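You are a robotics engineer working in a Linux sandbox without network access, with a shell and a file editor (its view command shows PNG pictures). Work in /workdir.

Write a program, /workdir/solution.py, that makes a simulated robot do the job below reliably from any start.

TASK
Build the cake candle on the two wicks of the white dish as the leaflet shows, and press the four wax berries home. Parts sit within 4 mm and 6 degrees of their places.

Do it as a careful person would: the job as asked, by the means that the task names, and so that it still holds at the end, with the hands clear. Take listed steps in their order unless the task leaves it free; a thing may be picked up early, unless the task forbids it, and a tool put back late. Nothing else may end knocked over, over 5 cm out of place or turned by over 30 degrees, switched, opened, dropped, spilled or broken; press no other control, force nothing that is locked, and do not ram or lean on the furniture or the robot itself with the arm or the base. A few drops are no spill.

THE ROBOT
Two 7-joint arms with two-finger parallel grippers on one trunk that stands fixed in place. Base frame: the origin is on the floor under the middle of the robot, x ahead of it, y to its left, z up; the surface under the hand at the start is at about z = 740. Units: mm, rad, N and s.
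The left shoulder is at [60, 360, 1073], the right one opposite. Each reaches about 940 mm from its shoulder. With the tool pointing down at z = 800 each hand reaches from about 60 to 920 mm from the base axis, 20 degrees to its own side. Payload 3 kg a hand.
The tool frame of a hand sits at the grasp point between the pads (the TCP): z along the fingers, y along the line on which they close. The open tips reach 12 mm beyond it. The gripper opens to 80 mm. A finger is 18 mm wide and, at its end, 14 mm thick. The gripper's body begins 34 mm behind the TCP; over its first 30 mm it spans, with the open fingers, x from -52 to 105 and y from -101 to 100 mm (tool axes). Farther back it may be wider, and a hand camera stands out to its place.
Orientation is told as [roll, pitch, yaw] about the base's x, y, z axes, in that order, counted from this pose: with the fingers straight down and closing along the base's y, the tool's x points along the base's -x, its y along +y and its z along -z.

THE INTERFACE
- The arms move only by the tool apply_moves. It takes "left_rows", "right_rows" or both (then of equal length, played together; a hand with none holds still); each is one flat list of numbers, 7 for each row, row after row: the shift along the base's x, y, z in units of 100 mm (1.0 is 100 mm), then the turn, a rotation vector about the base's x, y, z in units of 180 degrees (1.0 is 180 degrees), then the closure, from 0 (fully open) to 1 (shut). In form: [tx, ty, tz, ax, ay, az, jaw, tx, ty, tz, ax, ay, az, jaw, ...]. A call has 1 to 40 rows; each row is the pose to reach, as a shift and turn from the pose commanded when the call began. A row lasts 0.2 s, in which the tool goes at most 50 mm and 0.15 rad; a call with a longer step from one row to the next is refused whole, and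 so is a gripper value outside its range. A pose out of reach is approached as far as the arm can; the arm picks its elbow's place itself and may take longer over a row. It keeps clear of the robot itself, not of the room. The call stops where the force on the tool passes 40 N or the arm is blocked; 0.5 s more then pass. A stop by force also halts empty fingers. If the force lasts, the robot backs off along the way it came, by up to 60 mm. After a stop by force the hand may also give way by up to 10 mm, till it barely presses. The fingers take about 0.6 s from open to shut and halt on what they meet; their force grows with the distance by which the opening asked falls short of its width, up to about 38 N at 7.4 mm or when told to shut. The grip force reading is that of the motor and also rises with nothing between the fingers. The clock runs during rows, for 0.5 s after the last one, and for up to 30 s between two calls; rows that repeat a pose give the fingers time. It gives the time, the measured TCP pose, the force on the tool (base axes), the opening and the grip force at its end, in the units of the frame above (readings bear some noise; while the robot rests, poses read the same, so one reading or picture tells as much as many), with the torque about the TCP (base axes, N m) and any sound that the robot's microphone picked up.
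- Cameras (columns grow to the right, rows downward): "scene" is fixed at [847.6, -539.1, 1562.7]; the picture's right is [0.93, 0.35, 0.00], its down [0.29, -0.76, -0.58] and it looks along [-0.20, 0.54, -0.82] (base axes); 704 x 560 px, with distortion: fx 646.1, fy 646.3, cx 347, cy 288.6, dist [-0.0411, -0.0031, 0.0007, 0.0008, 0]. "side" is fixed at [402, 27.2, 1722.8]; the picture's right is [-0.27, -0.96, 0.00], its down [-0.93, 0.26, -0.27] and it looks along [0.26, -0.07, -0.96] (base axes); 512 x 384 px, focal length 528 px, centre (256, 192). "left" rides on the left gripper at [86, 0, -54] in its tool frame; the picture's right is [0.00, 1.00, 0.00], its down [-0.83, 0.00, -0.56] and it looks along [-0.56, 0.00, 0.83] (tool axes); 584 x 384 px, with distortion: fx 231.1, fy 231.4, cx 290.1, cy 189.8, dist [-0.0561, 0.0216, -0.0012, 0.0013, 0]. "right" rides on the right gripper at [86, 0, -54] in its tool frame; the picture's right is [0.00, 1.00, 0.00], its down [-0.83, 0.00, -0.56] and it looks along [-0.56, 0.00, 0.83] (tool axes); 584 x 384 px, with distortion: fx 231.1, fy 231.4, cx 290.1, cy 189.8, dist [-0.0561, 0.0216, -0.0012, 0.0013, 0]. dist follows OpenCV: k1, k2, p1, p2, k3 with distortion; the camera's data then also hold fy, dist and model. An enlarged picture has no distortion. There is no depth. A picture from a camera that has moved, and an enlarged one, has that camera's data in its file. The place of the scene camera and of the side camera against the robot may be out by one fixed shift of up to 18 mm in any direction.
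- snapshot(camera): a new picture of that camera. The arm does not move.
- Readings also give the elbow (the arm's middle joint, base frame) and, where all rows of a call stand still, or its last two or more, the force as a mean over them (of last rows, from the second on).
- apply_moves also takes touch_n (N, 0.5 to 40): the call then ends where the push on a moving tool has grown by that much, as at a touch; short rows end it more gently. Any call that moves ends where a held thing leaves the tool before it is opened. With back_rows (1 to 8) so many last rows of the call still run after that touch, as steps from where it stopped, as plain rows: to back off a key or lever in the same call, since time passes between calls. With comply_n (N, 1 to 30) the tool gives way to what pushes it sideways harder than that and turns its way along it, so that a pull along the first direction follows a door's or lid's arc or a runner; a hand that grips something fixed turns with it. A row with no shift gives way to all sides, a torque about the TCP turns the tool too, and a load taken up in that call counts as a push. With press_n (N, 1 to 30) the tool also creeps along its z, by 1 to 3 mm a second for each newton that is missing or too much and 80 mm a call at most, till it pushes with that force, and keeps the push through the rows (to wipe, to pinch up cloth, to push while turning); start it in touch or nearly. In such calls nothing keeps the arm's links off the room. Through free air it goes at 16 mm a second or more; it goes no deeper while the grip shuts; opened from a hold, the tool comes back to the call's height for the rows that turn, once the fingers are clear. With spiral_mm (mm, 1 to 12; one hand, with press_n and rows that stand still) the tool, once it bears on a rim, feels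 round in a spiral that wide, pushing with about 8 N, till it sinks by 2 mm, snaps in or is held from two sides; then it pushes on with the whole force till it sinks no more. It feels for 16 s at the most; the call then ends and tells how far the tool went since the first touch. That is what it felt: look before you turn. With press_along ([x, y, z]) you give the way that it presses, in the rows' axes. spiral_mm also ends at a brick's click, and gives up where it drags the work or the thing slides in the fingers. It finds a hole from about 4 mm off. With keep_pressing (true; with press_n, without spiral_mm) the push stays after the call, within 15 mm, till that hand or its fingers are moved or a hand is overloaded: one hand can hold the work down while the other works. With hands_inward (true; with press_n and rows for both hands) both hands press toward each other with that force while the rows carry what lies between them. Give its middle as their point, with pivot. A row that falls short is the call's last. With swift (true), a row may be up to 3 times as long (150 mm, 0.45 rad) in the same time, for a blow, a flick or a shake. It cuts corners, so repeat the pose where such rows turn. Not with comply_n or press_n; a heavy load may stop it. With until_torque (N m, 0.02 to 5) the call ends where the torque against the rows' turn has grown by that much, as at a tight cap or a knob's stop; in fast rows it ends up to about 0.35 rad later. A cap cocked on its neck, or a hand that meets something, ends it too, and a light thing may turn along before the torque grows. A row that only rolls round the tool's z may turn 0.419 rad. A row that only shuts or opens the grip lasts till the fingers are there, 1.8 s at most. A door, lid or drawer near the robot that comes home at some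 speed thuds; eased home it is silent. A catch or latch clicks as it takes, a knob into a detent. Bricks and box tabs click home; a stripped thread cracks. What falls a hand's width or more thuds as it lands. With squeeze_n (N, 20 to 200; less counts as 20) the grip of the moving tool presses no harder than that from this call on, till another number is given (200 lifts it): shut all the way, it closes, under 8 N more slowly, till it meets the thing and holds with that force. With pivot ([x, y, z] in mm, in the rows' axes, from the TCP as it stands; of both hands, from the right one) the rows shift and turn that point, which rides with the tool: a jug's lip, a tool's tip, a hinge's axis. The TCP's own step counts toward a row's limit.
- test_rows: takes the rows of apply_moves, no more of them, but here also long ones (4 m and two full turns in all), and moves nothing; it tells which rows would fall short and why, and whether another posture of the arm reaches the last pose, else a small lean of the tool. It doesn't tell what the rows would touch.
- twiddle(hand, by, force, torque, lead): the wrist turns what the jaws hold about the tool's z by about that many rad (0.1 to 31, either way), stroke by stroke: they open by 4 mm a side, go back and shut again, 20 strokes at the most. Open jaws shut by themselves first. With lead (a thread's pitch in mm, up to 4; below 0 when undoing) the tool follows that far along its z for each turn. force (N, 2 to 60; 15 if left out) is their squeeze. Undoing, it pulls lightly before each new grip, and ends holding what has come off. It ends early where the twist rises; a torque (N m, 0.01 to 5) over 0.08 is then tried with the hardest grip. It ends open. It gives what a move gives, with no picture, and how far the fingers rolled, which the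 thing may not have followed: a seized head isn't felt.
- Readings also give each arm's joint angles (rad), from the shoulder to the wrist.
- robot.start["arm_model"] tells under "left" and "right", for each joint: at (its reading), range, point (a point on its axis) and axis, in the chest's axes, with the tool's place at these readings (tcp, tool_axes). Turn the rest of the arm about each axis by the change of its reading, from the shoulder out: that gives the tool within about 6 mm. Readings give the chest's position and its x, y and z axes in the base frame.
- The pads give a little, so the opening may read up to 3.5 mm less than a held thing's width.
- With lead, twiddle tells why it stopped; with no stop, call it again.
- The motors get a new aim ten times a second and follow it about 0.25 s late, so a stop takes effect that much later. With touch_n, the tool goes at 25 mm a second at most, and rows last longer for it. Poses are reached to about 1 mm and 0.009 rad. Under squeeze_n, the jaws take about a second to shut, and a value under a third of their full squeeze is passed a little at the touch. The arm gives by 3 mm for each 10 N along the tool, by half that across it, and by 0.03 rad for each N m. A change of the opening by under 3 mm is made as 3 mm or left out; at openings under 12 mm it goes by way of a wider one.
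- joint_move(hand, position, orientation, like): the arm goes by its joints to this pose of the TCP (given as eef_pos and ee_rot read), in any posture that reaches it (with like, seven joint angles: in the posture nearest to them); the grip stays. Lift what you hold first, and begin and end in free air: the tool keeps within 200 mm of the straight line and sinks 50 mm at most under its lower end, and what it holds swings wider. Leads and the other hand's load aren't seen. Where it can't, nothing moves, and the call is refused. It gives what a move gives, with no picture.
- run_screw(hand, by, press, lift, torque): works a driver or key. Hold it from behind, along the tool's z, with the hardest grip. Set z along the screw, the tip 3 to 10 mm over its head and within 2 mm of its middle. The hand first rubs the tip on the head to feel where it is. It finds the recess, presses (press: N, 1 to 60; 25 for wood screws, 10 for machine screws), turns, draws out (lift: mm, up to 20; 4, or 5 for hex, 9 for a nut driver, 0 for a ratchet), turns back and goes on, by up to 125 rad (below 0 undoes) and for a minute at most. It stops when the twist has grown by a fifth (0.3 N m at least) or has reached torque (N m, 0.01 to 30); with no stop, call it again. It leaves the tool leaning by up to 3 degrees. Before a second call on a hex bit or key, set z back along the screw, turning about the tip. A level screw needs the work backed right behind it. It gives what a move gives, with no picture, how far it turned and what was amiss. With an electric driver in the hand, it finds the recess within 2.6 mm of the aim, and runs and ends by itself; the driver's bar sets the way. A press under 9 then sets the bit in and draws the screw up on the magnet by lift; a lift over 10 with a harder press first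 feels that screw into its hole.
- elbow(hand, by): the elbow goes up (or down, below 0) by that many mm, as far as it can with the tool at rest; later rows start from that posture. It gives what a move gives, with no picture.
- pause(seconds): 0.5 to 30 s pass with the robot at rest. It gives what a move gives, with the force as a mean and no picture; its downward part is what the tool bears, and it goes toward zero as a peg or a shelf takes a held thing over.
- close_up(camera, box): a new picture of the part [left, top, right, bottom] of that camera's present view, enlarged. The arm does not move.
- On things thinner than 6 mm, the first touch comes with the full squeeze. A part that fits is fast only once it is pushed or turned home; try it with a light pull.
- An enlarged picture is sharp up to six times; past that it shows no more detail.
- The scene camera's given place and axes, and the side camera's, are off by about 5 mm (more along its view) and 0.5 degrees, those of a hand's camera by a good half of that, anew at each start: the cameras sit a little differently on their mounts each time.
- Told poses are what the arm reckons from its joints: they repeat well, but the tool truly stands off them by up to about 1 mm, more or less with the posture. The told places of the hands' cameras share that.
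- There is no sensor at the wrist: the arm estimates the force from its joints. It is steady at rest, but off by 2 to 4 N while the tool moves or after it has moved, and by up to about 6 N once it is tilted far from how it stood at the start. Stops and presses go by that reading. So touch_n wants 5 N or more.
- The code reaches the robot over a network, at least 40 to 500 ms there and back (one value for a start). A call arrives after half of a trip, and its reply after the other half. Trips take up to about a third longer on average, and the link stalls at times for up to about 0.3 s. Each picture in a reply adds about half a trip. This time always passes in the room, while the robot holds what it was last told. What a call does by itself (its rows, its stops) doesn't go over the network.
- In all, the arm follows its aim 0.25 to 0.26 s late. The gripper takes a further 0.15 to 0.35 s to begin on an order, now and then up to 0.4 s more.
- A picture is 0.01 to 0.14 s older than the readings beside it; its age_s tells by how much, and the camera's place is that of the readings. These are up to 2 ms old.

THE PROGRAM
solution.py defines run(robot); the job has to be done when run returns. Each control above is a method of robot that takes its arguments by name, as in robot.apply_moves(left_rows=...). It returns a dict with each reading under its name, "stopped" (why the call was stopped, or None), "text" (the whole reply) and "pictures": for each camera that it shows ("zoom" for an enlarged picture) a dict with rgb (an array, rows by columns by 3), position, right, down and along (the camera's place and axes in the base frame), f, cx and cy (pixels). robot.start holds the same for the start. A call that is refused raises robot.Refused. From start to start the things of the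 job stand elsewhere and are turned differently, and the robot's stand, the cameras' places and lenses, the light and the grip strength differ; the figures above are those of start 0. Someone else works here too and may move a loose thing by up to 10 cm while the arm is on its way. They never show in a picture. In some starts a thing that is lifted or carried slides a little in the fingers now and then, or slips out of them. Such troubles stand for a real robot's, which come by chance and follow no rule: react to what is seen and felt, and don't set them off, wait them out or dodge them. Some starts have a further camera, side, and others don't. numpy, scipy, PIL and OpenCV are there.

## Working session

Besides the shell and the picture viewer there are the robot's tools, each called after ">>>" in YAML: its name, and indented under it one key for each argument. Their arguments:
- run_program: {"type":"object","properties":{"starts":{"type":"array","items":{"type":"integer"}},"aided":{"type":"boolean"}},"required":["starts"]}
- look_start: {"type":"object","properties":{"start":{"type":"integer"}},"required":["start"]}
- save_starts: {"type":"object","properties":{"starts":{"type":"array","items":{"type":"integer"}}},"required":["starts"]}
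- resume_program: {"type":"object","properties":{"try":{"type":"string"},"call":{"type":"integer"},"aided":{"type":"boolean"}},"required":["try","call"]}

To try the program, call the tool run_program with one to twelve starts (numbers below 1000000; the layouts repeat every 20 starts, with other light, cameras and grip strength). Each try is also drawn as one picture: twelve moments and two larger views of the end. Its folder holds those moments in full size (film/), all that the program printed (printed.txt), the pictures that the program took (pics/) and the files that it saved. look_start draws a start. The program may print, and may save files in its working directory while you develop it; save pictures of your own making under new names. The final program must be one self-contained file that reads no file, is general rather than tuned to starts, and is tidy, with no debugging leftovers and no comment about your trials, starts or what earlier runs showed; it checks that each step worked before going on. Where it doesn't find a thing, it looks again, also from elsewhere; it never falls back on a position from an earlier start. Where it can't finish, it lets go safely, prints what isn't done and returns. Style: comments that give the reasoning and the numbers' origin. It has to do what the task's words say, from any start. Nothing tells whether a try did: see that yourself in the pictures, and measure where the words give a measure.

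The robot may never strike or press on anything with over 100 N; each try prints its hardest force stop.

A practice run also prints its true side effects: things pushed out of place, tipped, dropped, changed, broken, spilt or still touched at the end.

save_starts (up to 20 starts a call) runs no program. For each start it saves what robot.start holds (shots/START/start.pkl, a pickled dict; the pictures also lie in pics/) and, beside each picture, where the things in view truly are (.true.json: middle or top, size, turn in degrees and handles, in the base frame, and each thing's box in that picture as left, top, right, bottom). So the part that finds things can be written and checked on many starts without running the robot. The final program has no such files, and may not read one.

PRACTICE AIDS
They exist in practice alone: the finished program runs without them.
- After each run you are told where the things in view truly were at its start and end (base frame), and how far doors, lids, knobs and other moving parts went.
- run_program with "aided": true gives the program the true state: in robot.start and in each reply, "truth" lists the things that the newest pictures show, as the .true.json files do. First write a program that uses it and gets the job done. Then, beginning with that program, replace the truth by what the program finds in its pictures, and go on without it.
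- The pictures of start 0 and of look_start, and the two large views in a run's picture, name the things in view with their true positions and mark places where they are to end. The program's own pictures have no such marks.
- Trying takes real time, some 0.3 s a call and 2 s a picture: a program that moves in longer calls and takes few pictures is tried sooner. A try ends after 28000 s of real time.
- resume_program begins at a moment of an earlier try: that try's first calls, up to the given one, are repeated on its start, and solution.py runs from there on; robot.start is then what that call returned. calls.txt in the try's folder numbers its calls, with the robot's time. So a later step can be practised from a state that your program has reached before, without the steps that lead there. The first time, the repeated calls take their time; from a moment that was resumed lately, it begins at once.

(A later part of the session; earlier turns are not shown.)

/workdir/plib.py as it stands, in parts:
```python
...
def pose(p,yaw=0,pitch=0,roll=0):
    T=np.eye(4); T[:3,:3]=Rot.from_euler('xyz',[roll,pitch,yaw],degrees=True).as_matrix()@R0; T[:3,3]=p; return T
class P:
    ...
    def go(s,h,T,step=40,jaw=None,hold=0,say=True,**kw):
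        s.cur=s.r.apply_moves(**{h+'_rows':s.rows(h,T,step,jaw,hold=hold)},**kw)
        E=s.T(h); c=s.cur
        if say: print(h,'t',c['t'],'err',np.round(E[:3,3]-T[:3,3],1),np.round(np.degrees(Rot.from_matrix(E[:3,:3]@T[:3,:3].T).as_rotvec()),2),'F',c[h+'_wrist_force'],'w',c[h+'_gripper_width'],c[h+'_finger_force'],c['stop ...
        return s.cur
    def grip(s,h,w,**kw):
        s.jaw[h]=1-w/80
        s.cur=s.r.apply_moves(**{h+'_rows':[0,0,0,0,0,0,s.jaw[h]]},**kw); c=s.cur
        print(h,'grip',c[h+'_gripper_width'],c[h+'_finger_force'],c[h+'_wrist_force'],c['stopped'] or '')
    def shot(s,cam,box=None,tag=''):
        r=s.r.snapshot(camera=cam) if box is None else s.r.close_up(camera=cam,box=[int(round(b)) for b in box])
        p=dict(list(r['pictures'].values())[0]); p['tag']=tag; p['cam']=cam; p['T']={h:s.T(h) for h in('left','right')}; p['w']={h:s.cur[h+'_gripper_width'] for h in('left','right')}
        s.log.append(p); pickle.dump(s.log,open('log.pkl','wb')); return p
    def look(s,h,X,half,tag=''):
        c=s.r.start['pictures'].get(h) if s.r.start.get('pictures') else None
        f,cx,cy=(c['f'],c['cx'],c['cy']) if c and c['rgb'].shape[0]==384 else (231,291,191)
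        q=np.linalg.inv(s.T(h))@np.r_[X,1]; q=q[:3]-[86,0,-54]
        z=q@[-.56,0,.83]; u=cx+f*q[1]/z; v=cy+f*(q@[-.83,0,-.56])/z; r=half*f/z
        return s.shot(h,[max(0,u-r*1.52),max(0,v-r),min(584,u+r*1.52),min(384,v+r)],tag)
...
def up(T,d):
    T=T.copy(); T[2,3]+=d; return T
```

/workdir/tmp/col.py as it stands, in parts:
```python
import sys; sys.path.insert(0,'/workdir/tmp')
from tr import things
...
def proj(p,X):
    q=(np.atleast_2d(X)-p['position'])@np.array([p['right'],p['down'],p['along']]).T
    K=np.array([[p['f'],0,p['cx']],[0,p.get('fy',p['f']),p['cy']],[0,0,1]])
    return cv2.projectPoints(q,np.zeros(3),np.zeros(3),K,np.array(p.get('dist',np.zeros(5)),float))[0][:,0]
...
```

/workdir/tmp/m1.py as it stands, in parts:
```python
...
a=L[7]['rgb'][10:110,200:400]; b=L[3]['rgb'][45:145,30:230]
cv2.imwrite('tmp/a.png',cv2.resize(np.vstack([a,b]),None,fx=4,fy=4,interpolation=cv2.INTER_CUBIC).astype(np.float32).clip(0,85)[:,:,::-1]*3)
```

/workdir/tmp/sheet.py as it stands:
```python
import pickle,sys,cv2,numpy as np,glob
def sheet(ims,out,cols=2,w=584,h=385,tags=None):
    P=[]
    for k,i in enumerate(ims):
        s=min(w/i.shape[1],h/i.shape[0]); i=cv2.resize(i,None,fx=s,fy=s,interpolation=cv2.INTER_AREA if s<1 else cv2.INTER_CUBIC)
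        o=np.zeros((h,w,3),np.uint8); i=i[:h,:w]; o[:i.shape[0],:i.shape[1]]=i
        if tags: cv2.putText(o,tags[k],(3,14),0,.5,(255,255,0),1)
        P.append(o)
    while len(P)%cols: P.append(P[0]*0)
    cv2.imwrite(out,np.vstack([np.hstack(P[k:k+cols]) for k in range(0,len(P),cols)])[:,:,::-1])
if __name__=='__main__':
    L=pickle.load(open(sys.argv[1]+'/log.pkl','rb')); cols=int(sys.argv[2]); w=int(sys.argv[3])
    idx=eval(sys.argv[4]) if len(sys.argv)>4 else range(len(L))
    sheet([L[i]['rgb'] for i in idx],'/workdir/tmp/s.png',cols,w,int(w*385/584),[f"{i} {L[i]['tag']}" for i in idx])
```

```bash
cd /workdir; cat > geo.py <<'E'
import numpy as np, cv2, pickle
from scipy.spatial.transform import Rotation as Rot
from scipy.optimize import least_squares
def unit(v): v=np.asarray(v,float); return v/np.linalg.norm(v,axis=-1,keepdims=True)
def frame(p=(0,0,0),rv=(0,0,0)):
    T=np.eye(4); T[:3,:3]=cv2.Rodrigues(np.array(rv,float))[0]; T[:3,3]=p; return T
def put(T,X): return np.asarray(X,float)@T[:3,:3].T+T[:3,3]
inv=np.linalg.inv
class View:
    def __init__(s,p):
        s.rgb=p['rgb']; s.told=np.eye(4); s.told[:3,:3]=Rot.from_matrix(np.c_[p['right'],p['down'],p['along']]).as_matrix(); s.told[:3,3]=p['position']; s.T=s.told
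        s.f=p['f']; s.K=np.array([[p['f'],0,p['cx']],[0,p.get('fy',p['f']),p['cy']],[0,0,1.]]); s.dist=np.array(p.get('dist',np.zeros(5)),float)
        s.img=cv2.GaussianBlur(s.rgb.astype(np.float32),(0,0),.8)
    def px(s,X,T=None):
        q=put(inv(s.T if T is None else T),X); xy=q[...,:2]/q[...,2:]
        if s.dist.any():
            k1,k2,p1,p2,_=s.dist; x,y=xy[...,0],xy[...,1]; r=x*x+y*y; g=1+k1*r+k2*r*r
            xy=np.stack([x*g+2*p1*x*y+p2*(r+2*x*x),y*g+p1*(r+2*y*y)+2*p2*x*y],-1)
        return xy*[s.K[0,0],s.K[1,1]]+s.K[:2,2]
    def rays(s,uv):
        xy=cv2.undistortPoints(np.asarray(uv,float).reshape(-1,1,2),s.K,s.dist)[:,0]
        return unit(np.c_[xy,np.ones(len(xy))])@s.T[:3,:3].T
    def at(s,uv):
        uv=np.asarray(uv,np.float32); sh=uv.shape[:-1]; m=uv.reshape(sh[0],-1,2)
        return cv2.remap(s.img,m[...,0],m[...,1],cv2.INTER_LINEAR,borderMode=cv2.BORDER_REPLICATE).reshape(*sh,3)
    def inside(s,uv,m=2): return (uv[...,0]>m)&(uv[...,1]>m)&(uv[...,0]<s.rgb.shape[1]-1-m)&(uv[...,1]<s.rgb.shape[0]-1-m)
    def plane(s,uv,z):
        d=s.rays(uv); return s.T[:3,3]+d*((z-s.T[2,3])/d[:,2:])
def rect(L,W,z,r=5,step=3):
    P=[];N=[]
    for s in(1,-1):
        for x in np.linspace(-L/2+r,L/2-r,int(L/step)): P.append([x,s*W/2,z]); N.append([0,s,0])
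        for y in np.linspace(-W/2+r,W/2-r,int(W/step)): P.append([s*L/2,y,z]); N.append([s,0,0])
    return np.array(P,float),np.array(N,float)
def edges(v,P,Tn,N,reach):
    "P world pts, Tn tangents, N outward"
    uv=v.px(P); t=unit(v.px(P+Tn*.1)-uv); n=np.c_[-t[:,1],t[:,0]]; n*=np.sign(np.sum(n*(v.px(P+N*.1)-uv),1))[:,None]
    sc=v.f/np.linalg.norm(P-v.T[:3,3],axis=1); R=max(3,int(reach*np.median(sc)))
    s=np.arange(-R-1,R+1.01,.5)
    prof=np.mean([v.at(uv[:,None]+s[None,:,None]*n[:,None]+k*t[:,None]) for k in(-2,-1,0,1,2)],0)
    g=np.linalg.norm(prof[:,2:]-prof[:,:-2],axis=2); s=s[1:-1]
    pk=(g[:,1:-1]>=g[:,:-2])&(g[:,1:-1]>g[:,2:])&(g[:,1:-1]>.45*g.max(1)[:,None])&(g[:,1:-1]>3)
    k=np.argmin(np.where(pk,np.abs(s[1:-1]),1e9),1)+1; i=np.arange(len(k))
    a,b,c=g[i,k-1],g[i,k],g[i,k+1]; d=s[k]+.5*.5*(a-c)/np.minimum(a-2*b+c,-1e-6)
    ok=pk.any(1)&v.inside(uv,R+2)
    return uv+d[:,None]*n,n,ok,sc
E
cat > tmp/g1.py <<'E'
import sys; sys.path.insert(0,'/workdir')
from geo import *
np.set_printoptions(precision=3,suppress=True,linewidth=150)
L=pickle.load(open('runs/006_start0/log.pkl','rb')); V=[View(p) for p in L]
obj={'ice':([681,-266,740],72,[120,50,11]),'pink':([466,-216,740],-151,[120,50,14]),'rim':([635,-15,740],-90,[162,88,7])}
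use=[(i,'ice') for i in(0,1,2,3,4,15)]+[(i,'pink') for i in(5,6,7,8,9,10,15)]
names=['ice','pink']
x=np.r_[np.zeros(6),*[np.r_[obj[n][0][:2],np.radians(obj[n][1]),obj[n][2]] for n in names]]
def model(x,n):
    k=6+6*names.index(n); P,N=rect(120,50,0); P=P*[x[k+3]/120,x[k+4]/50,1]+[0,0,x[k+5]]; T=frame([x[k],x[k+1],740],[0,0,x[k+2]]); return put(T,P),N@T[:3,:3].T
def cam(x,i): return V[i].told@frame(x[:3],x[3:6]/100)
for reach in(4,3,2,1,.7,.7):
    O=[]
    for i,n in use:
        V[i].T=cam(x,i); P,N=model(x,n); O.append(edges(V[i],P,np.cross(N,[0,0,1]),N,reach))
    def res(x,split=False):
        r=[(np.sum((V[i].px(model(x,n)[0],cam(x,i))-m)*nn,1)/sc)[ok] for (i,n),(m,nn,ok,sc) in zip(use,O)]
        return r if split else np.concatenate(r+[x[:3]*.01,x[3:6]*.05])
    x=least_squares(res,x,loss='cauchy',f_scale=reach/4).x
print(x[:6],x[6:12],x[12:18],sep='\n')
for u,r in zip(use,res(x,True)): print(u,len(r),np.round(np.median(np.abs(r)),3) if len(r) else '')
np.save('tmp/cal6.npy',x)
# rectified top views
def ortho(v,T,w,h,s=10):
    g=np.stack(np.meshgrid(np.arange(-w*s,w*s)/s,np.arange(-h*s,h*s)/s,[0.]),-1)[:,:,0]
    uv=v.px(put(T,g)).astype(np.float32); return cv2.remap(v.rgb,uv[...,0],uv[...,1],cv2.INTER_CUBIC)
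for i in range(len(V)): V[i].T=cam(x,i)
ims=[ortho(V[4],frame([x[6],x[7],740+x[11]],[0,0,x[8]]),65,8),ortho(V[1],frame([x[6],x[7],740+x[11]],[0,0,x[8]]),65,8),ortho(V[6],frame([x[12],x[13],740+x[17]],[0,0,x[14]]),65,8),
 ortho(V[15],frame([677,-152,750],[0,0,np.radians(-174)]),65,30)]
a=np.vstack(ims).copy()
for m in range(-60,61,10): cv2.line(a,(650+m*10,0),(650+m*10,12),(255,0,0),1); cv2.line(a,(650+m*10,150),(650+m*10,170),(255,0,0),1); cv2.line(a,(650+m*10,470),(650+m*10,490),(255,0,0),1)
cv2.imwrite('tmp/a.png',a[:,:,::-1])
E
python3 tmp/g1.py
```

```text
[-1.261  0.688 -9.058  0.267  0.426  0.409]
[ 680.892 -267.019    1.26   119.844   49.97    11.275]
[ 466.598 -216.305   -2.637  119.777   49.69    13.898]
(0, 'ice') 112 0.055
(1, 'ice') 112 0.046
(2, 'ice') 112 0.043
(3, 'ice') 112 0.149
(4, 'ice') 112 0.166
(15, 'ice') 112 0.115
(5, 'pink') 54 0.244
(6, 'pink') 112 0.063
(7, 'pink') 112 0.088
(8, 'pink') 112 0.071
(9, 'pink') 112 0.037
(10, 'pink') 66 0.031
(15, 'pink') 112 0.142
```

View /workdir/tmp/a.png

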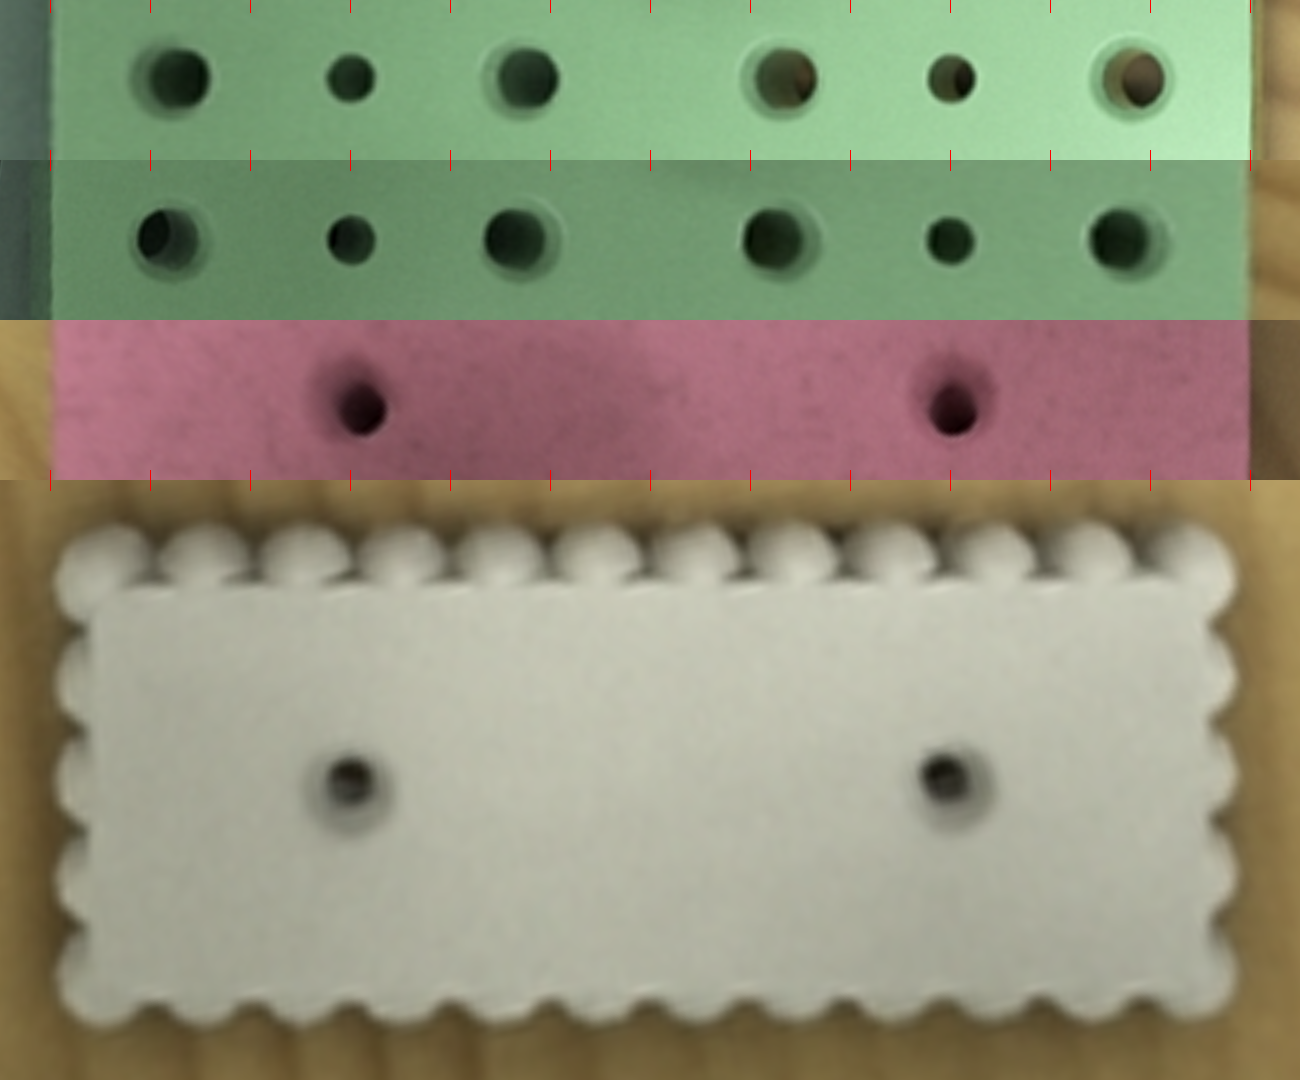

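```bash
cd /workdir; cat > tmp/g2.py <<'E'
import sys; sys.path.insert(0,'/workdir')
from geo import *
np.set_printoptions(precision=3,suppress=True,linewidth=150)
L=pickle.load(open('runs/006_start0/log.pkl','rb')); V=[View(p) for p in L]
x=np.load('tmp/cal6.npy')
for v in V: v.T=v.told@frame(x[:3],x[3:6]/100)
def ortho(v,T,w,h,s=10):
    g=np.stack(np.meshgrid(np.arange(-w*s,w*s)/s,np.arange(-h*s,h*s)/s,[0.]),-1)[:,:,0]
    uv=v.px(put(T,g)).astype(np.float32); return cv2.remap(v.rgb,uv[...,0],uv[...,1],cv2.INTER_CUBIC)
def grid(a,s,w,h,st=10):
    a=a.copy()
    for m in range(-w//st*st,w+1,st): cv2.line(a,(int((w+m)*s),0),(int((w+m)*s),6),(255,0,0),1)
    for m in range(-h//st*st,h+1,st): cv2.line(a,(0,int((h+m)*s)),(6,int((h+m)*s)),(255,0,0),1)
    return a
# gold line
use=[17,18,19,20]
def gold(p):
    P,N=rect(150,76,0,r=8); P=P*[p[3]/150,p[4]/76,1]; T=frame([p[0],p[1],p[5]],[0,0,p[2]]); return put(T,P),N@T[:3,:3].T
p=np.array([635,-15,-np.pi/2,150,76,748])
for reach in(4,3,2,1):
    O=[]
    for i in use:
        v=V[i]; P,N=gold(p); s=np.arange(-reach,reach,.05); c=v.at(v.px(P[:,None]+s[None,:,None]*N[:,None])); g=c[...,0]-c[...,2]
        g=g-np.maximum(g[:,:1],g[:,-1:]); k=g.argmax(1); O.append((v.px(P+s[k,None]*N),(g.max(1)>8)&v.inside(v.px(P))))
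    def res(p):
        P,N=gold(p); return np.concatenate([np.sum((V[i].plane(m,p[5])-P)*N,1)[ok] for i,(m,ok) in zip(use,O)])
    r=least_squares(res,p,loss='cauchy',f_scale=.3); p=r.x
print(p,np.median(abs(r.fun)),len(r.fun))
ims=[grid(ortho(V[i],frame([p[0],p[1],p[5]],[0,0,p[2]]),90,50,4),4,90,50) for i in(17,19)]
side=[]
for i in(17,18,20):
    v=V[i]
    for sg in(1,-1):
        w=np.array([p[0],p[1]+30*sg,790.]); d=v.T[:3,3]-w; d[2]=0; d=unit(d); T=np.eye(4); T[:3,:3]=np.c_[np.cross([0,0,1],d),[0,0,-1],d]; T[:3,3]=w
        a=grid(ortho(v,T,10,50,6),6,10,50); cv2.line(a,(60,0),(60,15),(0,0,255),1); side.append(a)
cv2.imwrite('tmp/a.png',np.hstack([np.vstack(ims),np.vstack([np.hstack(side),np.zeros((200,720,3),np.uint8)])])[:,:,::-1])
E
python3 tmp/g2.py
```

```text
[635.334 -15.635  -1.571 150.521  76.336 749.087] 0.11598157262291925 341
```

View /workdir/tmp/a.png

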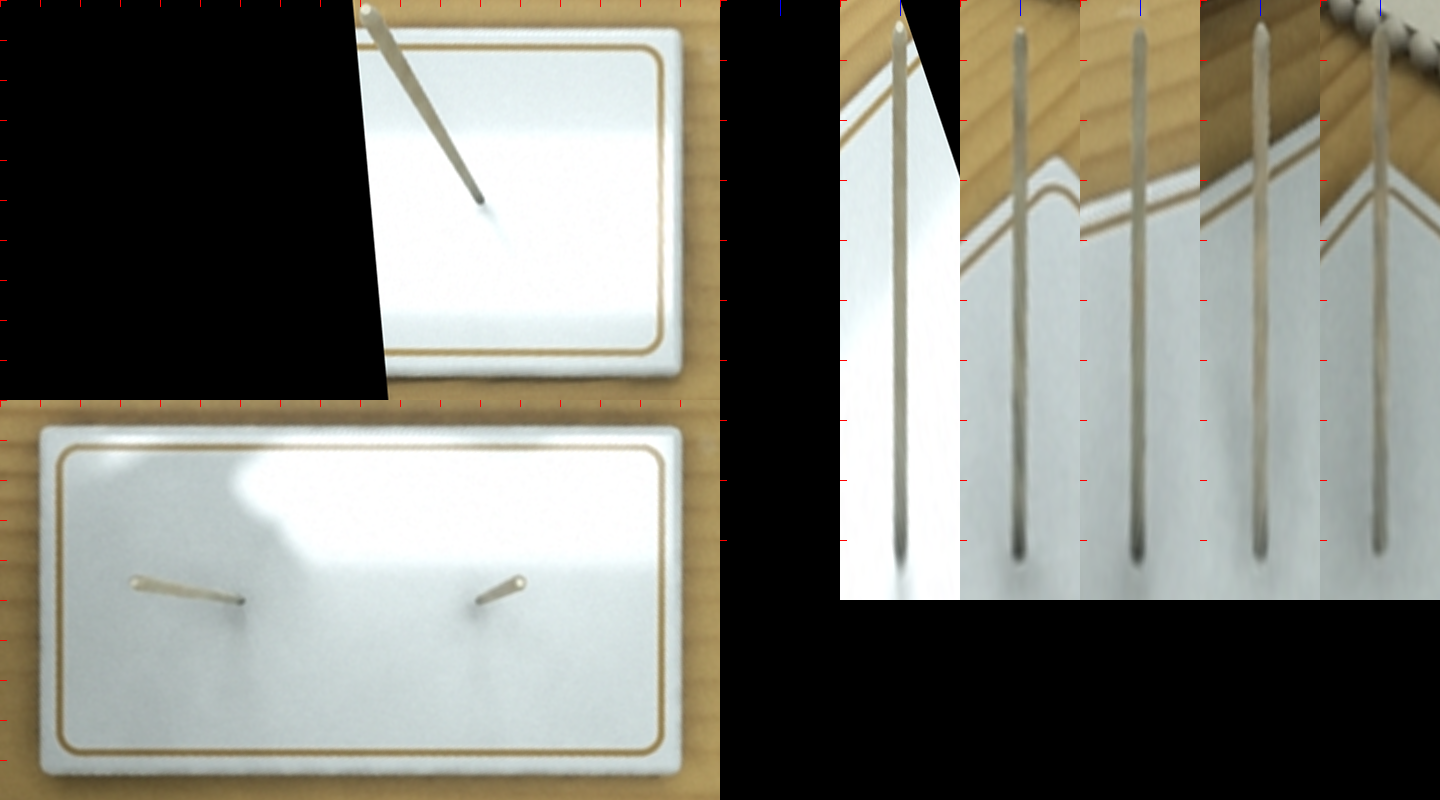

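```bash
cd /workdir; cat > tmp/g3.py <<'E'
import sys; sys.path.insert(0,'/workdir')
from geo import *
from scipy import ndimage as ndi
np.set_printoptions(precision=2,suppress=True,linewidth=150)
L=pickle.load(open('runs/006_start0/log.pkl','rb')); V=[View(p) for p in L]
x=np.load('tmp/cal6.npy')
for v in V: v.T=v.told@frame(x[:3],x[3:6]/100)
def sd2(h,r,poly):
    P=np.stack([h,r],-1)[...,None,:]; A=poly[:-1]; B=poly[1:]; e=B-A
    t=np.clip(np.sum((P-A)*e,-1)/np.sum(e*e,-1),0,1); d=np.linalg.norm(P-A-t[...,None]*e,axis=-1).min(-1)
    ins=(h>poly[0,0])&(h<poly[-1,0])&(r<np.interp(h,poly[:,0],poly[:,1])); return np.where(ins,-d,d)
for kind,idx,c0,az,el in[('black',range(21,27),[770,-212,749],0,3),('straw',range(27,33),[838,-196,750],140,-25)]:
    R=[]
    for i in idx:
        v=V[i]; l=np.log(v.img+4)
        f=(l[...,2]-l[...,1]) if kind=='black' else (v.img[...,0]-1.15*v.img[...,1])
        if kind=='black': f=v.img[...,2]-.75*v.img[...,1]
        f=f.astype(np.float32); lab,n=ndi.label(f>(f[150:230,250:330].mean()+np.median(f))/2); m=ndi.binary_fill_holes(lab==np.bincount(lab[150:230,250:330].ravel())[1:].argmax()+1)
        c=max(cv2.findContours(m.astype(np.uint8),cv2.RETR_EXTERNAL,cv2.CHAIN_APPROX_NONE)[0],key=len)[::5,0].astype(float)
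        R.append((v.T[:3,3],v.rays(c),i,c))
    H=np.array([2,4,6,8,10,12,14,16,17.5]) if kind=='black' else np.array([1.5,3,4.5,6,9,12,15,18,20,21.5])
    r0=np.array([8,9,9.3,9.3,9,8.5,7.5,5.5,4]) if kind=='black' else np.array([8,9,10,10,9.5,8.5,7,5.5,4.5,3])
    def poly(p): return np.array([[-p[5],0],[-p[5]+.001,p[7]],[-p[5]+1,p[6]],[0,p[6]],[.001,p[8]],*zip(H,p[10:10+len(H)]),[p[9],0]])
    def res(p):
        a=np.array([np.cos(p[3])*np.cos(p[4]),np.sin(p[3])*np.cos(p[4]),np.sin(p[4])]); out=[]; off=p[10+len(H):].reshape(-1,3)
        for k,(o,d,_,_) in enumerate(R):
            o=o+off[k]; t=(d@(p[:3]-o))[:,None]+np.arange(-18,18,.5); X=o+t[...,None]*d[:,None]-p[:3]; h=X@a; r=np.linalg.norm(X-h[...,None]*a,axis=-1)
            out.append(sd2(h,r,poly(p)).min(1))
        return np.concatenate(out+[off.ravel()*1.,np.diff(p[10:10+len(H)],2)*.3])
    a=np.radians([az,el]); ax=np.array([np.cos(a[0])*np.cos(a[1]),np.sin(a[0])*np.cos(a[1]),np.sin(a[1])])
    p=np.r_[np.array(c0)-ax*6,a,8,2.5,1.7,7,19 if kind=='black' else 23,r0,np.zeros(18)]
    r=least_squares(res,p,loss='soft_l1',f_scale=.3,max_nfev=25); p=r.x
    print(kind,p[:3],np.degrees(p[3:5]),np.median(abs(r.fun))); print(poly(p).T); print(p[10+len(H):])
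E
time python3 tmp/g3.py
```

```text
black [ 765.76 -212.38  750.21] [-2.66  4.29] 0.1940368756660253
[[-9.6  -9.6  -8.6   0.    0.    2.    4.    6.    8.   10.   12.   14.   16.   17.5  18.91]
 [ 0.    2.01  2.58  2.58  7.9   8.57 -2.74  9.69  3.17  8.9   7.82  5.93  5.55  1.37  0.  ]]
[ 0.15 -0.17  0.03 -0.12  0.01 -0.06  0.25  0.18 -0.09 -0.2   0.17 -0.12 -0.1  -0.09  0.24  0.09 -0.08  0.18]
straw [ 842.08 -201.62  754.84] [130.08 -25.95] 0.12400287370992286
[[-9.13 -9.13 -8.13  0.    0.    1.5   3.    4.5   6.    9.   12.   15.   18.   20.   21.5  22.77]
 [ 0.    1.79  2.55  2.55  7.54  8.54  9.85  9.93  9.85  9.88  9.24  7.31  5.65  4.68  3.94  0.  ]]
[ 0.32  0.22 -0.53  0.05  0.52 -0.02 -0.23  0.23 -0.04  0.25 -0.35 -0.26 -1.41 -1.36  1.86  0.02 -0.11  0.33]
real	1m26.119s
user	1m19.436s
sys	0m10.058s
```

```bash
cd /workdir; cat > tmp/g4.py <<'E'
import sys; sys.path.insert(0,'/workdir')
from geo import *
L=pickle.load(open('runs/006_start0/log.pkl','rb')); V=[View(p) for p in L]
x=np.load('tmp/cal6.npy')
for v in V: v.T=v.told@frame(x[:3],x[3:6]/100)
def ortho(v,T,s=14):
    g=np.stack(np.meshgrid(np.arange(-12*s,25*s)/s,np.arange(-12*s,12*s)/s,[0.]),-1)[:,:,0]
    uv=v.px(put(T,g)).astype(np.float32); a=cv2.remap(v.rgb,uv[...,0],uv[...,1],cv2.INTER_CUBIC)
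    a=np.clip(a*1.5,0,255).astype(np.uint8)
    return a
ims=[]
PR={'b':[(-8.5,0),(-8.5,1.7),(-7.5,2.55),(0,2.55),(0,7.3),(2,8.6),(7,9.4),(11.5,8.6),(15.5,6.2),(18.5,3),(19.3,0)],
's':[(-8.5,0),(-8.5,1.7),(-7.5,2.55),(0,2.55),(0,7),(3,9.8),(6,10),(9,9.7),(15,7.2),(20,4.6),(22,2.5),(23,0)]}
for k,i,c,az,el in[('b',23,[765.76,-212.38,750.21],-2.66,4.29),('b',22,[765.76,-212.38,750.21],-2.66,4.29),('s',27,[842.08,-201.62,754.84],130,-26),('s',30,[842.08,-201.62,754.84],130,-26)]:
    a=np.radians([az,el]); ax=np.array([np.cos(a[0])*np.cos(a[1]),np.sin(a[0])*np.cos(a[1]),np.sin(a[1])]); d=unit(V[i].T[:3,3]-c); y=unit(np.cross(ax,d))
    print(np.degrees(np.arccos(ax@d)))
    T=np.eye(4); T[:3,:3]=np.c_[ax,y,np.cross(ax,y)]; T[:3,3]=c; im=ortho(V[i],T)
    for sg in(1,-1): cv2.polylines(im,[np.round((np.array(PR[k])*[1,sg]+12)*14).astype(np.int32)],False,(0,255,255),1)
    ims.append(im)
cv2.imwrite('tmp/a.png',np.vstack([np.hstack(ims[:2]),np.hstack(ims[2:])])[:,:,::-1])
E
python3 tmp/g4.py
```

```text
82.70879974451606
105.95624532894728
89.75250479621485
79.79170865197622
```

View /workdir/tmp/a.png

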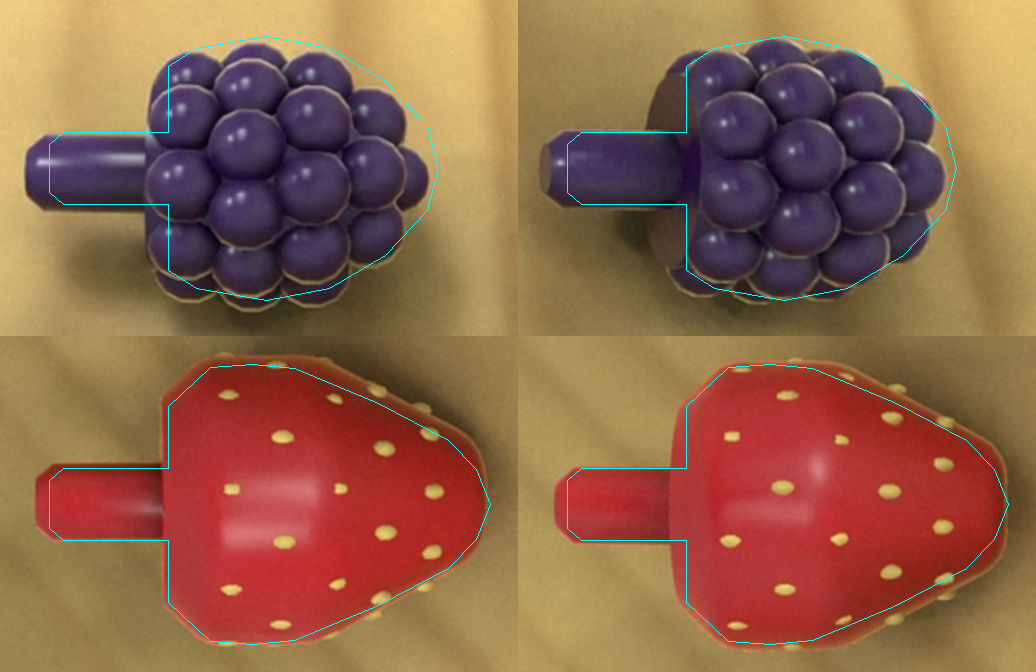

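```bash
cd /workdir; cat > solution.py <<'E'
import sys; sys.path.insert(0,'/workdir')
from plib import *
def sh(T,d):
    T=T.copy(); T[:3,3]+=T[:3,:3]@np.array(d,float); return T
def run(robot):
    p=P(robot)
    p.go('left',pose([500,300,1000]))
    base=np.array([764.3,-212.3,750.1]); az=-2.7; el=4
    T=pose([0,0,0],az,-20); beta=np.radians(16); a=np.array([-np.cos(beta),0,np.sin(beta)])
    B=np.array([-9,0,6.5])+1.7*a
    T[:3,3]=base-T[:3,:3]@B; print(T[:3,3])
    p.go('right',up(T,80),jaw=1-20/80); p.go('right',up(T,15)); p.go('right',T,step=10); p.go('right',T)
    p.shot('right',[230,190,360,290],'before')
    p.grip('right',0); p.shot('right',[230,190,360,290],'held')
    p.go('right',up(T,100))
    G=pose([0,0,0],90,-58); H=np.array([600,-60,910]); G[:3,3]=H-G[:3,:3]@B
    p.go('right',G); p.go('right',G); G=p.T('right'); A=G[:3,:3]@a; H=(G@np.r_[B,1])[:3]; print(A)
    Rv=pose([0,0,0],-90,-np.degrees(np.arccos(A[2]))); Rv[:3,3]=H+A*14
    p.go('left',sh(Rv,[0,0,-120]),jaw=1-34/80)
    p.look('left',H,30,'far')
    p.go('left',sh(Rv,[0,0,-35])); p.look('left',H,30,'near')
    p.go('left',Rv,step=8,touch_n=8); p.go('left',Rv); print(p.cur['text'])
    p.look('left',H,30,'at'); p.shot('scene',None,'scene')
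    p.grip('left',0); print(p.cur['right_wrist_force']); p.look('left',H,30,'both')
    p.grip('right',20); p.go('right',sh(G,[20,0,-40])); p.look('left',H,30,'taken')
    p.go('right',pose([600,-260,960],90,-56)); 
    for yaw in(-90,0):
        p.go('left',pose([600,-60,930],yaw)); p.look('right',[600,-60,920],25,'side')
    print(p.cur['text'])
E
```

```text
(no output)
```

>>> run_program:
  starts: [0]
  aided: true

```text
start 0: the program ran to its end; ended at 35 s after 29 calls; force stops 0; side effects: cc berry2 broken; cc berry2 is still touched; picture: runs/008_start0/film.png
truly, at the start (base frame, mm): wicked cake dish middle [635.0, -15.0, 787.0], turned -90.0 degrees; brown wax sponge middle [675.0, 143.0, 747.0], turned -164.0 degrees; wax cream layer middle [677.0, -152.0, 745.0], turned -174.0 degrees; pink wax sponge middle [466.0, -216.0, 747.0], turned -151.0 degrees; wax cream layer middle [454.0, -44.0, 745.0], turned -114.0 degrees; yellow wax sponge middle [528.0, 162.0, 747.0], turned 119.0 degrees; green wax icing middle [681.0, -266.0, 746.0], turned 72.0 degrees; wax strawberry middle [831.0, 9.0, 750.0], turned 8.0 degrees; wax blackberry middle [775.0, 60.0, 749.0], turned -116.0 degrees; wax blackberry middle [770.0, -212.0, 749.0], turned 177.0 degrees; wax strawberry middle [838.0, -196.0, 750.0], turned -179.0 degrees; red tape gun middle [604.0, 325.0, 769.0], turned 0.0 degrees; berry block middle [740.0, -15.0, 748.0], turned -90.0 degrees; unwicked tin middle [620.0, -408.0, 753.0], turned -90.0 degrees; unwicked tin middle [712.0, -408.0, 753.0], turned -90.0 degrees; unwicked tin middle [620.0, -500.0, 753.0], turned -90.0 degrees
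truly, at the end (base frame, mm): wicked cake dish middle [635.0, -15.0, 787.0], turned -90.0 degrees; brown wax sponge middle [675.0, 143.0, 747.0], turned -164.0 degrees; wax cream layer middle [677.0, -152.0, 745.0], turned -174.0 degrees; pink wax sponge middle [466.0, -216.0, 747.0], turned -151.0 degrees; wax cream layer middle [454.0, -44.0, 745.0], turned -114.0 degrees; yellow wax sponge middle [528.0, 162.0, 747.0], turned 119.0 degrees; green wax icing middle [681.0, -266.0, 746.0], turned 72.0 degrees; wax strawberry middle [831.0, 9.0, 750.0], turned 8.0 degrees; wax blackberry middle [775.0, 60.0, 749.0], turned -116.0 degrees; wax blackberry middle [598.0, -60.0, 921.0], turned 2.0 degrees; wax strawberry middle [838.0, -196.0, 750.0], turned -179.0 degrees; berry block middle [740.0, -15.0, 748.0], turned -90.0 degrees; unwicked tin middle [620.0, -408.0, 753.0], turned -90.0 degrees; unwicked tin middle [712.0, -408.0, 753.0], turned -90.0 degrees; unwicked tin middle [620.0, -500.0, 753.0], turned -90.0 degrees; wick bar middle [817.0, -388.0, 745.0], turned 0.0 degrees
truly, parts that move: brown carton right bottom flap turns from 90 (shut) to 0 (open) degrees: -0 at the start, -0 to -0 on the way, -0 at the end; brown carton right wall turns from 90 (shut) to 0 (open) degrees: 2 at the start, 2 to 2 on the way, 2 at the end; brown carton back bottom flap turns from 90 (shut) to 0 (open) degrees: 0 at the start, 0 to 0 on the way, 0 at the end; brown carton back wall turns from 90 (shut) to 0 (open) degrees: 178 at the start, 178 to 178 on the way, 178 at the end
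  0.21  0.12] F [1.2, 4.0, 1.2] w 3.2 38.1  
right t 14.6 err [ 0.3  0.3 -0.5] [ 0.27 -0.09 -0.02] F [0.8, 4.4, 2.7] w 3.2 38.1  
[-0.00080377  0.73998461  0.67262332]
left t 18.2 err [ 0.1 -0.2  0.9] [ 0.12 -0.08 -0.1 ] F [-1.2, -1.6, -1.8] w 34.2 0.0  
left t 19.7 err [-0.4  0.8 -0.4] [0.23 0.   0.1 ] F [-1.2, -0.5, -1.4] w 34.2 0.0  
left t 21.9 err [ 0.5 -0.7  0.1] [-0.28 -0.15  0.1 ] F [-1.8, -1.1, -3.4] w 34.2 0.0  
left t 22.7 err [ 0.1  0.6 -0.2] [0.06 0.42 0.04] F [-1.4, -1.6, -2.9] w 34.2 0.0  
t: 22.7
left_eef_pos: [600.4, -48.7, 918.8]
left_ee_rot: [-0.011, -0.832, -1.562]
left_wrist_force: [-1.4, -1.6, -2.9]
left_moment: [-0.11, -0.06, 0.41]
left_gripper_width: 34.2
left_finger_force: 0.0
left_joint angles: [0.552, 0.487, -0.003, 1.906, 1.3, 0.719, -2.046]
left_elbow: [248.0, 244.8, 1313.8]
right_eef_pos: [600.0, -71.1, 904.4]
right_ee_rot: [-0.003, -1.016, 1.575]
right_wrist_force: [0.4, 4.0, 1.8]
right_moment: [-0.3, -0.23, -0.06]
right_gripper_width: 3.2
right_finger_force: 37.9
right_joint angles: [-0.953, 1.379, 1.283, 2.162, -0.618, 0.407, -1.122]
right_elbow: [307.0, -569.9, 1109.9]
left joints allow a turn about the tool's z of: [1.571, -4.014]
chest position: [-0.3, 0.2, 1073.2]
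chest axes: [[1.0, 0.0, 0.0], [0.0, 1.0, 0.0], [0.0, 0.0, 1.0]]
left grip 11.7 38.0 [-3.8, -1.2, -2.8] 
[2.3, 4.0, 1.2]
right grip 20.2 0.0 [0.3, 3.8, 1.2] 
right t 26.9 err [-0.4 -0.2  0.1] [ 0.   -0.06 -0.04] F [0.3, 4.1, 0.4] w 20.2 0.0  
right t 28.6 err [-0.3 -0.1  0.1] [0.09 0.16 0.13] F [1.3, 3.6, 1.5] w 20.2 0.0  
left t 30.7 err [ 0.3  0.4 -0.1] [ 0.23  0.11 -0.01] F [-0.9, -0.6, -1.7] w 10.0 38.3  
left t 34.3 err [0.2 0.4 0.1] [-0.   -0.4  -0.23] F [0.0, -0.9, -1.9] w 10.0 37.8  
t: 34.3
left_eef_pos: [600.2, -59.6, 930.1]
left_ee_rot: [0.0, -0.007, -0.004]
left_wrist_force: [0.0, -0.9, -1.9]
left_moment: [0.21, 0.06, -0.21]
left_gripper_width: 10.0
left_finger_force: 37.8
left_joint angles: [1.213, 0.674, -0.672, 1.632, 0.473, 1.002, 0.386]
left_elbow: [195.0, 145.7, 1280.0]
right_eef_pos: [600.2, -260.2, 960.1]
right_ee_rot: [0.007, -0.979, 1.565]
right_wrist_force: [0.8, 3.1, 1.0]
right_moment: [-0.2, -0.22, -0.06]
right_gripper_width: 20.2
right_finger_force: 0.1
right_joint angles: [-1.408, 1.375, 1.457, 2.213, -0.532, 0.817, -1.271]
right_elbow: [191.1, -655.0, 1125.1]
left joints allow a turn about the tool's z of: [4.363, -1.92]
chest position: [-0.2, 0.4, 1073.2]
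chest axes: [[1.0, 0.0, -0.0001], [0.0, 1.0, -0.0001], [0.0001, 0.0001, 1.0]]
```

```bash
cd /workdir; head -11 runs/008_start0/printed.txt | cut -c1-150; cat runs/008_start0/calls.txt | tr '\n' ';'; python3 tmp/sheet.py runs/008_start0 3 440 "[0,1,2,3,4,6,7,8,9]"
```

```text
left t 1.6 err [-0.6 -0.4 -0.3] [-0.11  0.   -0.17] F [-1.3, -0.3, 0.4] w 80.0 0.0  
[ 751.93751575 -211.71700004  753.01123474]
right t 4.0 err [-0.2 -0.2  0.1] [-0.1   0.07 -0.15] F [0.9, -0.8, 1.3] w 19.6 0.1  
right t 5.1 err [0.5 1.1 0.3] [-0.01 -0.11 -0.11] F [1.7, -1.5, 0.7] w 19.6 0.0  
right t 6.1 err [-0.4 -1.   1.7] [-0.   -0.11  0.52] F [-1.2, -2.8, 5.1] w 19.5 0.1  
right t 6.9 err [-0.4 -0.3  1.6] [-0.01 -0.11  0.01] F [-4.8, -1.7, 9.2] w 19.4 0.1  
right grip 3.6 37.7 [-2.8, -1.3, 7.9] 
right t 10.1 err [-0.6  0.6 -4.1] [0.   0.   0.01] F [1.3, -0.8, 0.0] w 3.2 38.2  
right t 13.8 err [ 0.4 -0.6  0.2] [-0.42  0.21  0.12] F [1.2, 4.0, 1.2] w 3.2 38.1  
right t 14.6 err [ 0.3  0.3 -0.5] [ 0.27 -0.09 -0.02] F [0.8, 4.4, 2.7] w 3.2 38.1  
[-0.00080377  0.73998461  0.67262332]
1 1.6 s apply_moves;2 4.0 s apply_moves;3 5.1 s apply_moves;4 6.1 s apply_moves;5 6.9 s apply_moves;6 7.0 s close_up;7 8.5 s apply_moves;8 8.6 s close_up;9 10.1 s apply_moves;10 13.8 s apply_moves;11 14.6 s apply_moves;12 18.2 s apply_moves;13 18.4 s close_up;14 19.7 s apply_moves;15 19.8 s close_up;16 21.9 s apply_moves;17 22.7 s apply_moves;18 22.8 s close_up;19 23.0 s snapshot;20 24.5 s apply_moves;21 24.6 s close_up;22 25.9 s apply_moves;23 26.9 s apply_moves;24 27.1 s close_up;25 28.6 s apply_moves;26 30.7 s apply_moves;27 30.8 s close_up;28 34.3 s apply_moves;29 34.5 s close_up;
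```

View /workdir/tmp/s.png

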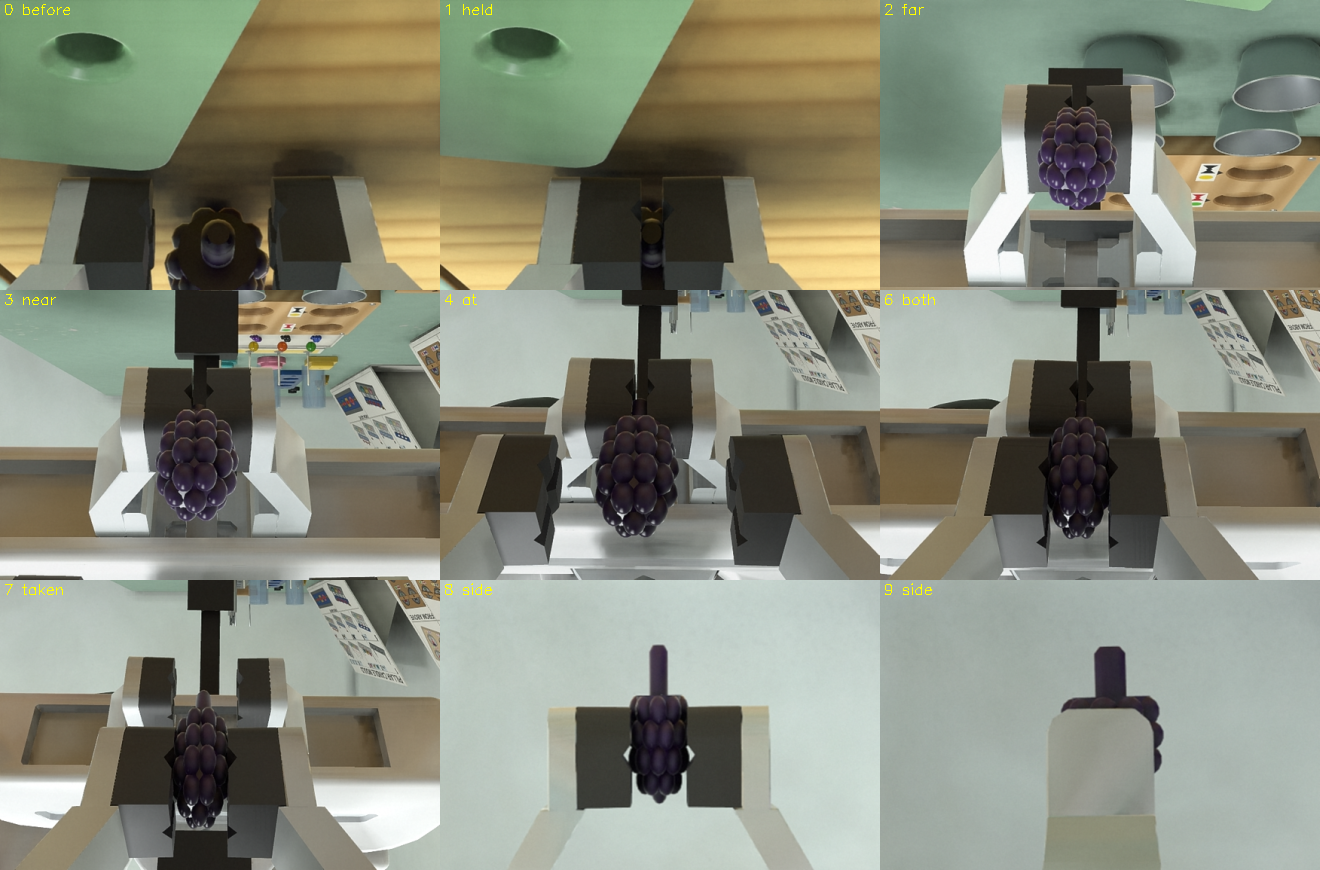

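```bash
cd /workdir; cat > solution.py <<'E'
import sys; sys.path.insert(0,'/workdir')
from plib import *
def sh(T,d):
    T=T.copy(); T[:3,3]+=T[:3,:3]@np.array(d,float); return T
def run(robot):
    p=P(robot)
    p.go('left',pose([500,400,1000]),say=False)
    def pz():
        p.cur=robot.pause(seconds=1.5); print('   after',p.cur['right_gripper_width'],p.cur['right_finger_force'])
    base=np.array([764.3,-212.3,750.1]); az=-2.7; el=4
    T=pose([0,0,0],az,-15); beta=np.radians(11); a=np.array([-np.cos(beta),0,np.sin(beta)])
    B=np.array([-9,0,6.5])+1.7*a
    T[:3,3]=base-T[:3,:3]@B+[0,0,1.5]; print(T[:3,3])
    p.go('right',up(T,80),jaw=1-14/80,say=False); p.go('right',up(T,15),say=False); p.go('right',T,step=10)
    p.grip('right',4.5); pz(); p.go('right',up(T,20)); pz(); p.look('right',base+[0,0,20],25,'peg'); p.go('right',T,step=10); p.grip('right',14); p.go('right',up(T,80)); p.look('right',base,25,'after peg')
    T=pose([837,-196,754.5],130)
    p.go('right',up(T,80),jaw=1-32/80,say=False); p.go('right',up(T,15),say=False); p.go('right',T,step=10)
    for f in(20,23,26,29,32,35,38):
        p.grip('right',0,squeeze_n=f); pz()
    p.grip('right',32); p.go('right',up(T,100),say=False)
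    for c,yaw in[([681,-266],72),([466,-216],29),([454,-44],66)]:
        T=pose(c+[754],yaw); p.go('right',up(T,120),jaw=1-64/80,say=False); p.go('right',up(T,15),say=False); p.go('right',T,step=10)
        for f in(20,28,200):
            p.grip('right',0,squeeze_n=f); pz()
        p.grip('right',64); p.go('right',up(T,120),say=False)
E
```

```text
(no output)
```

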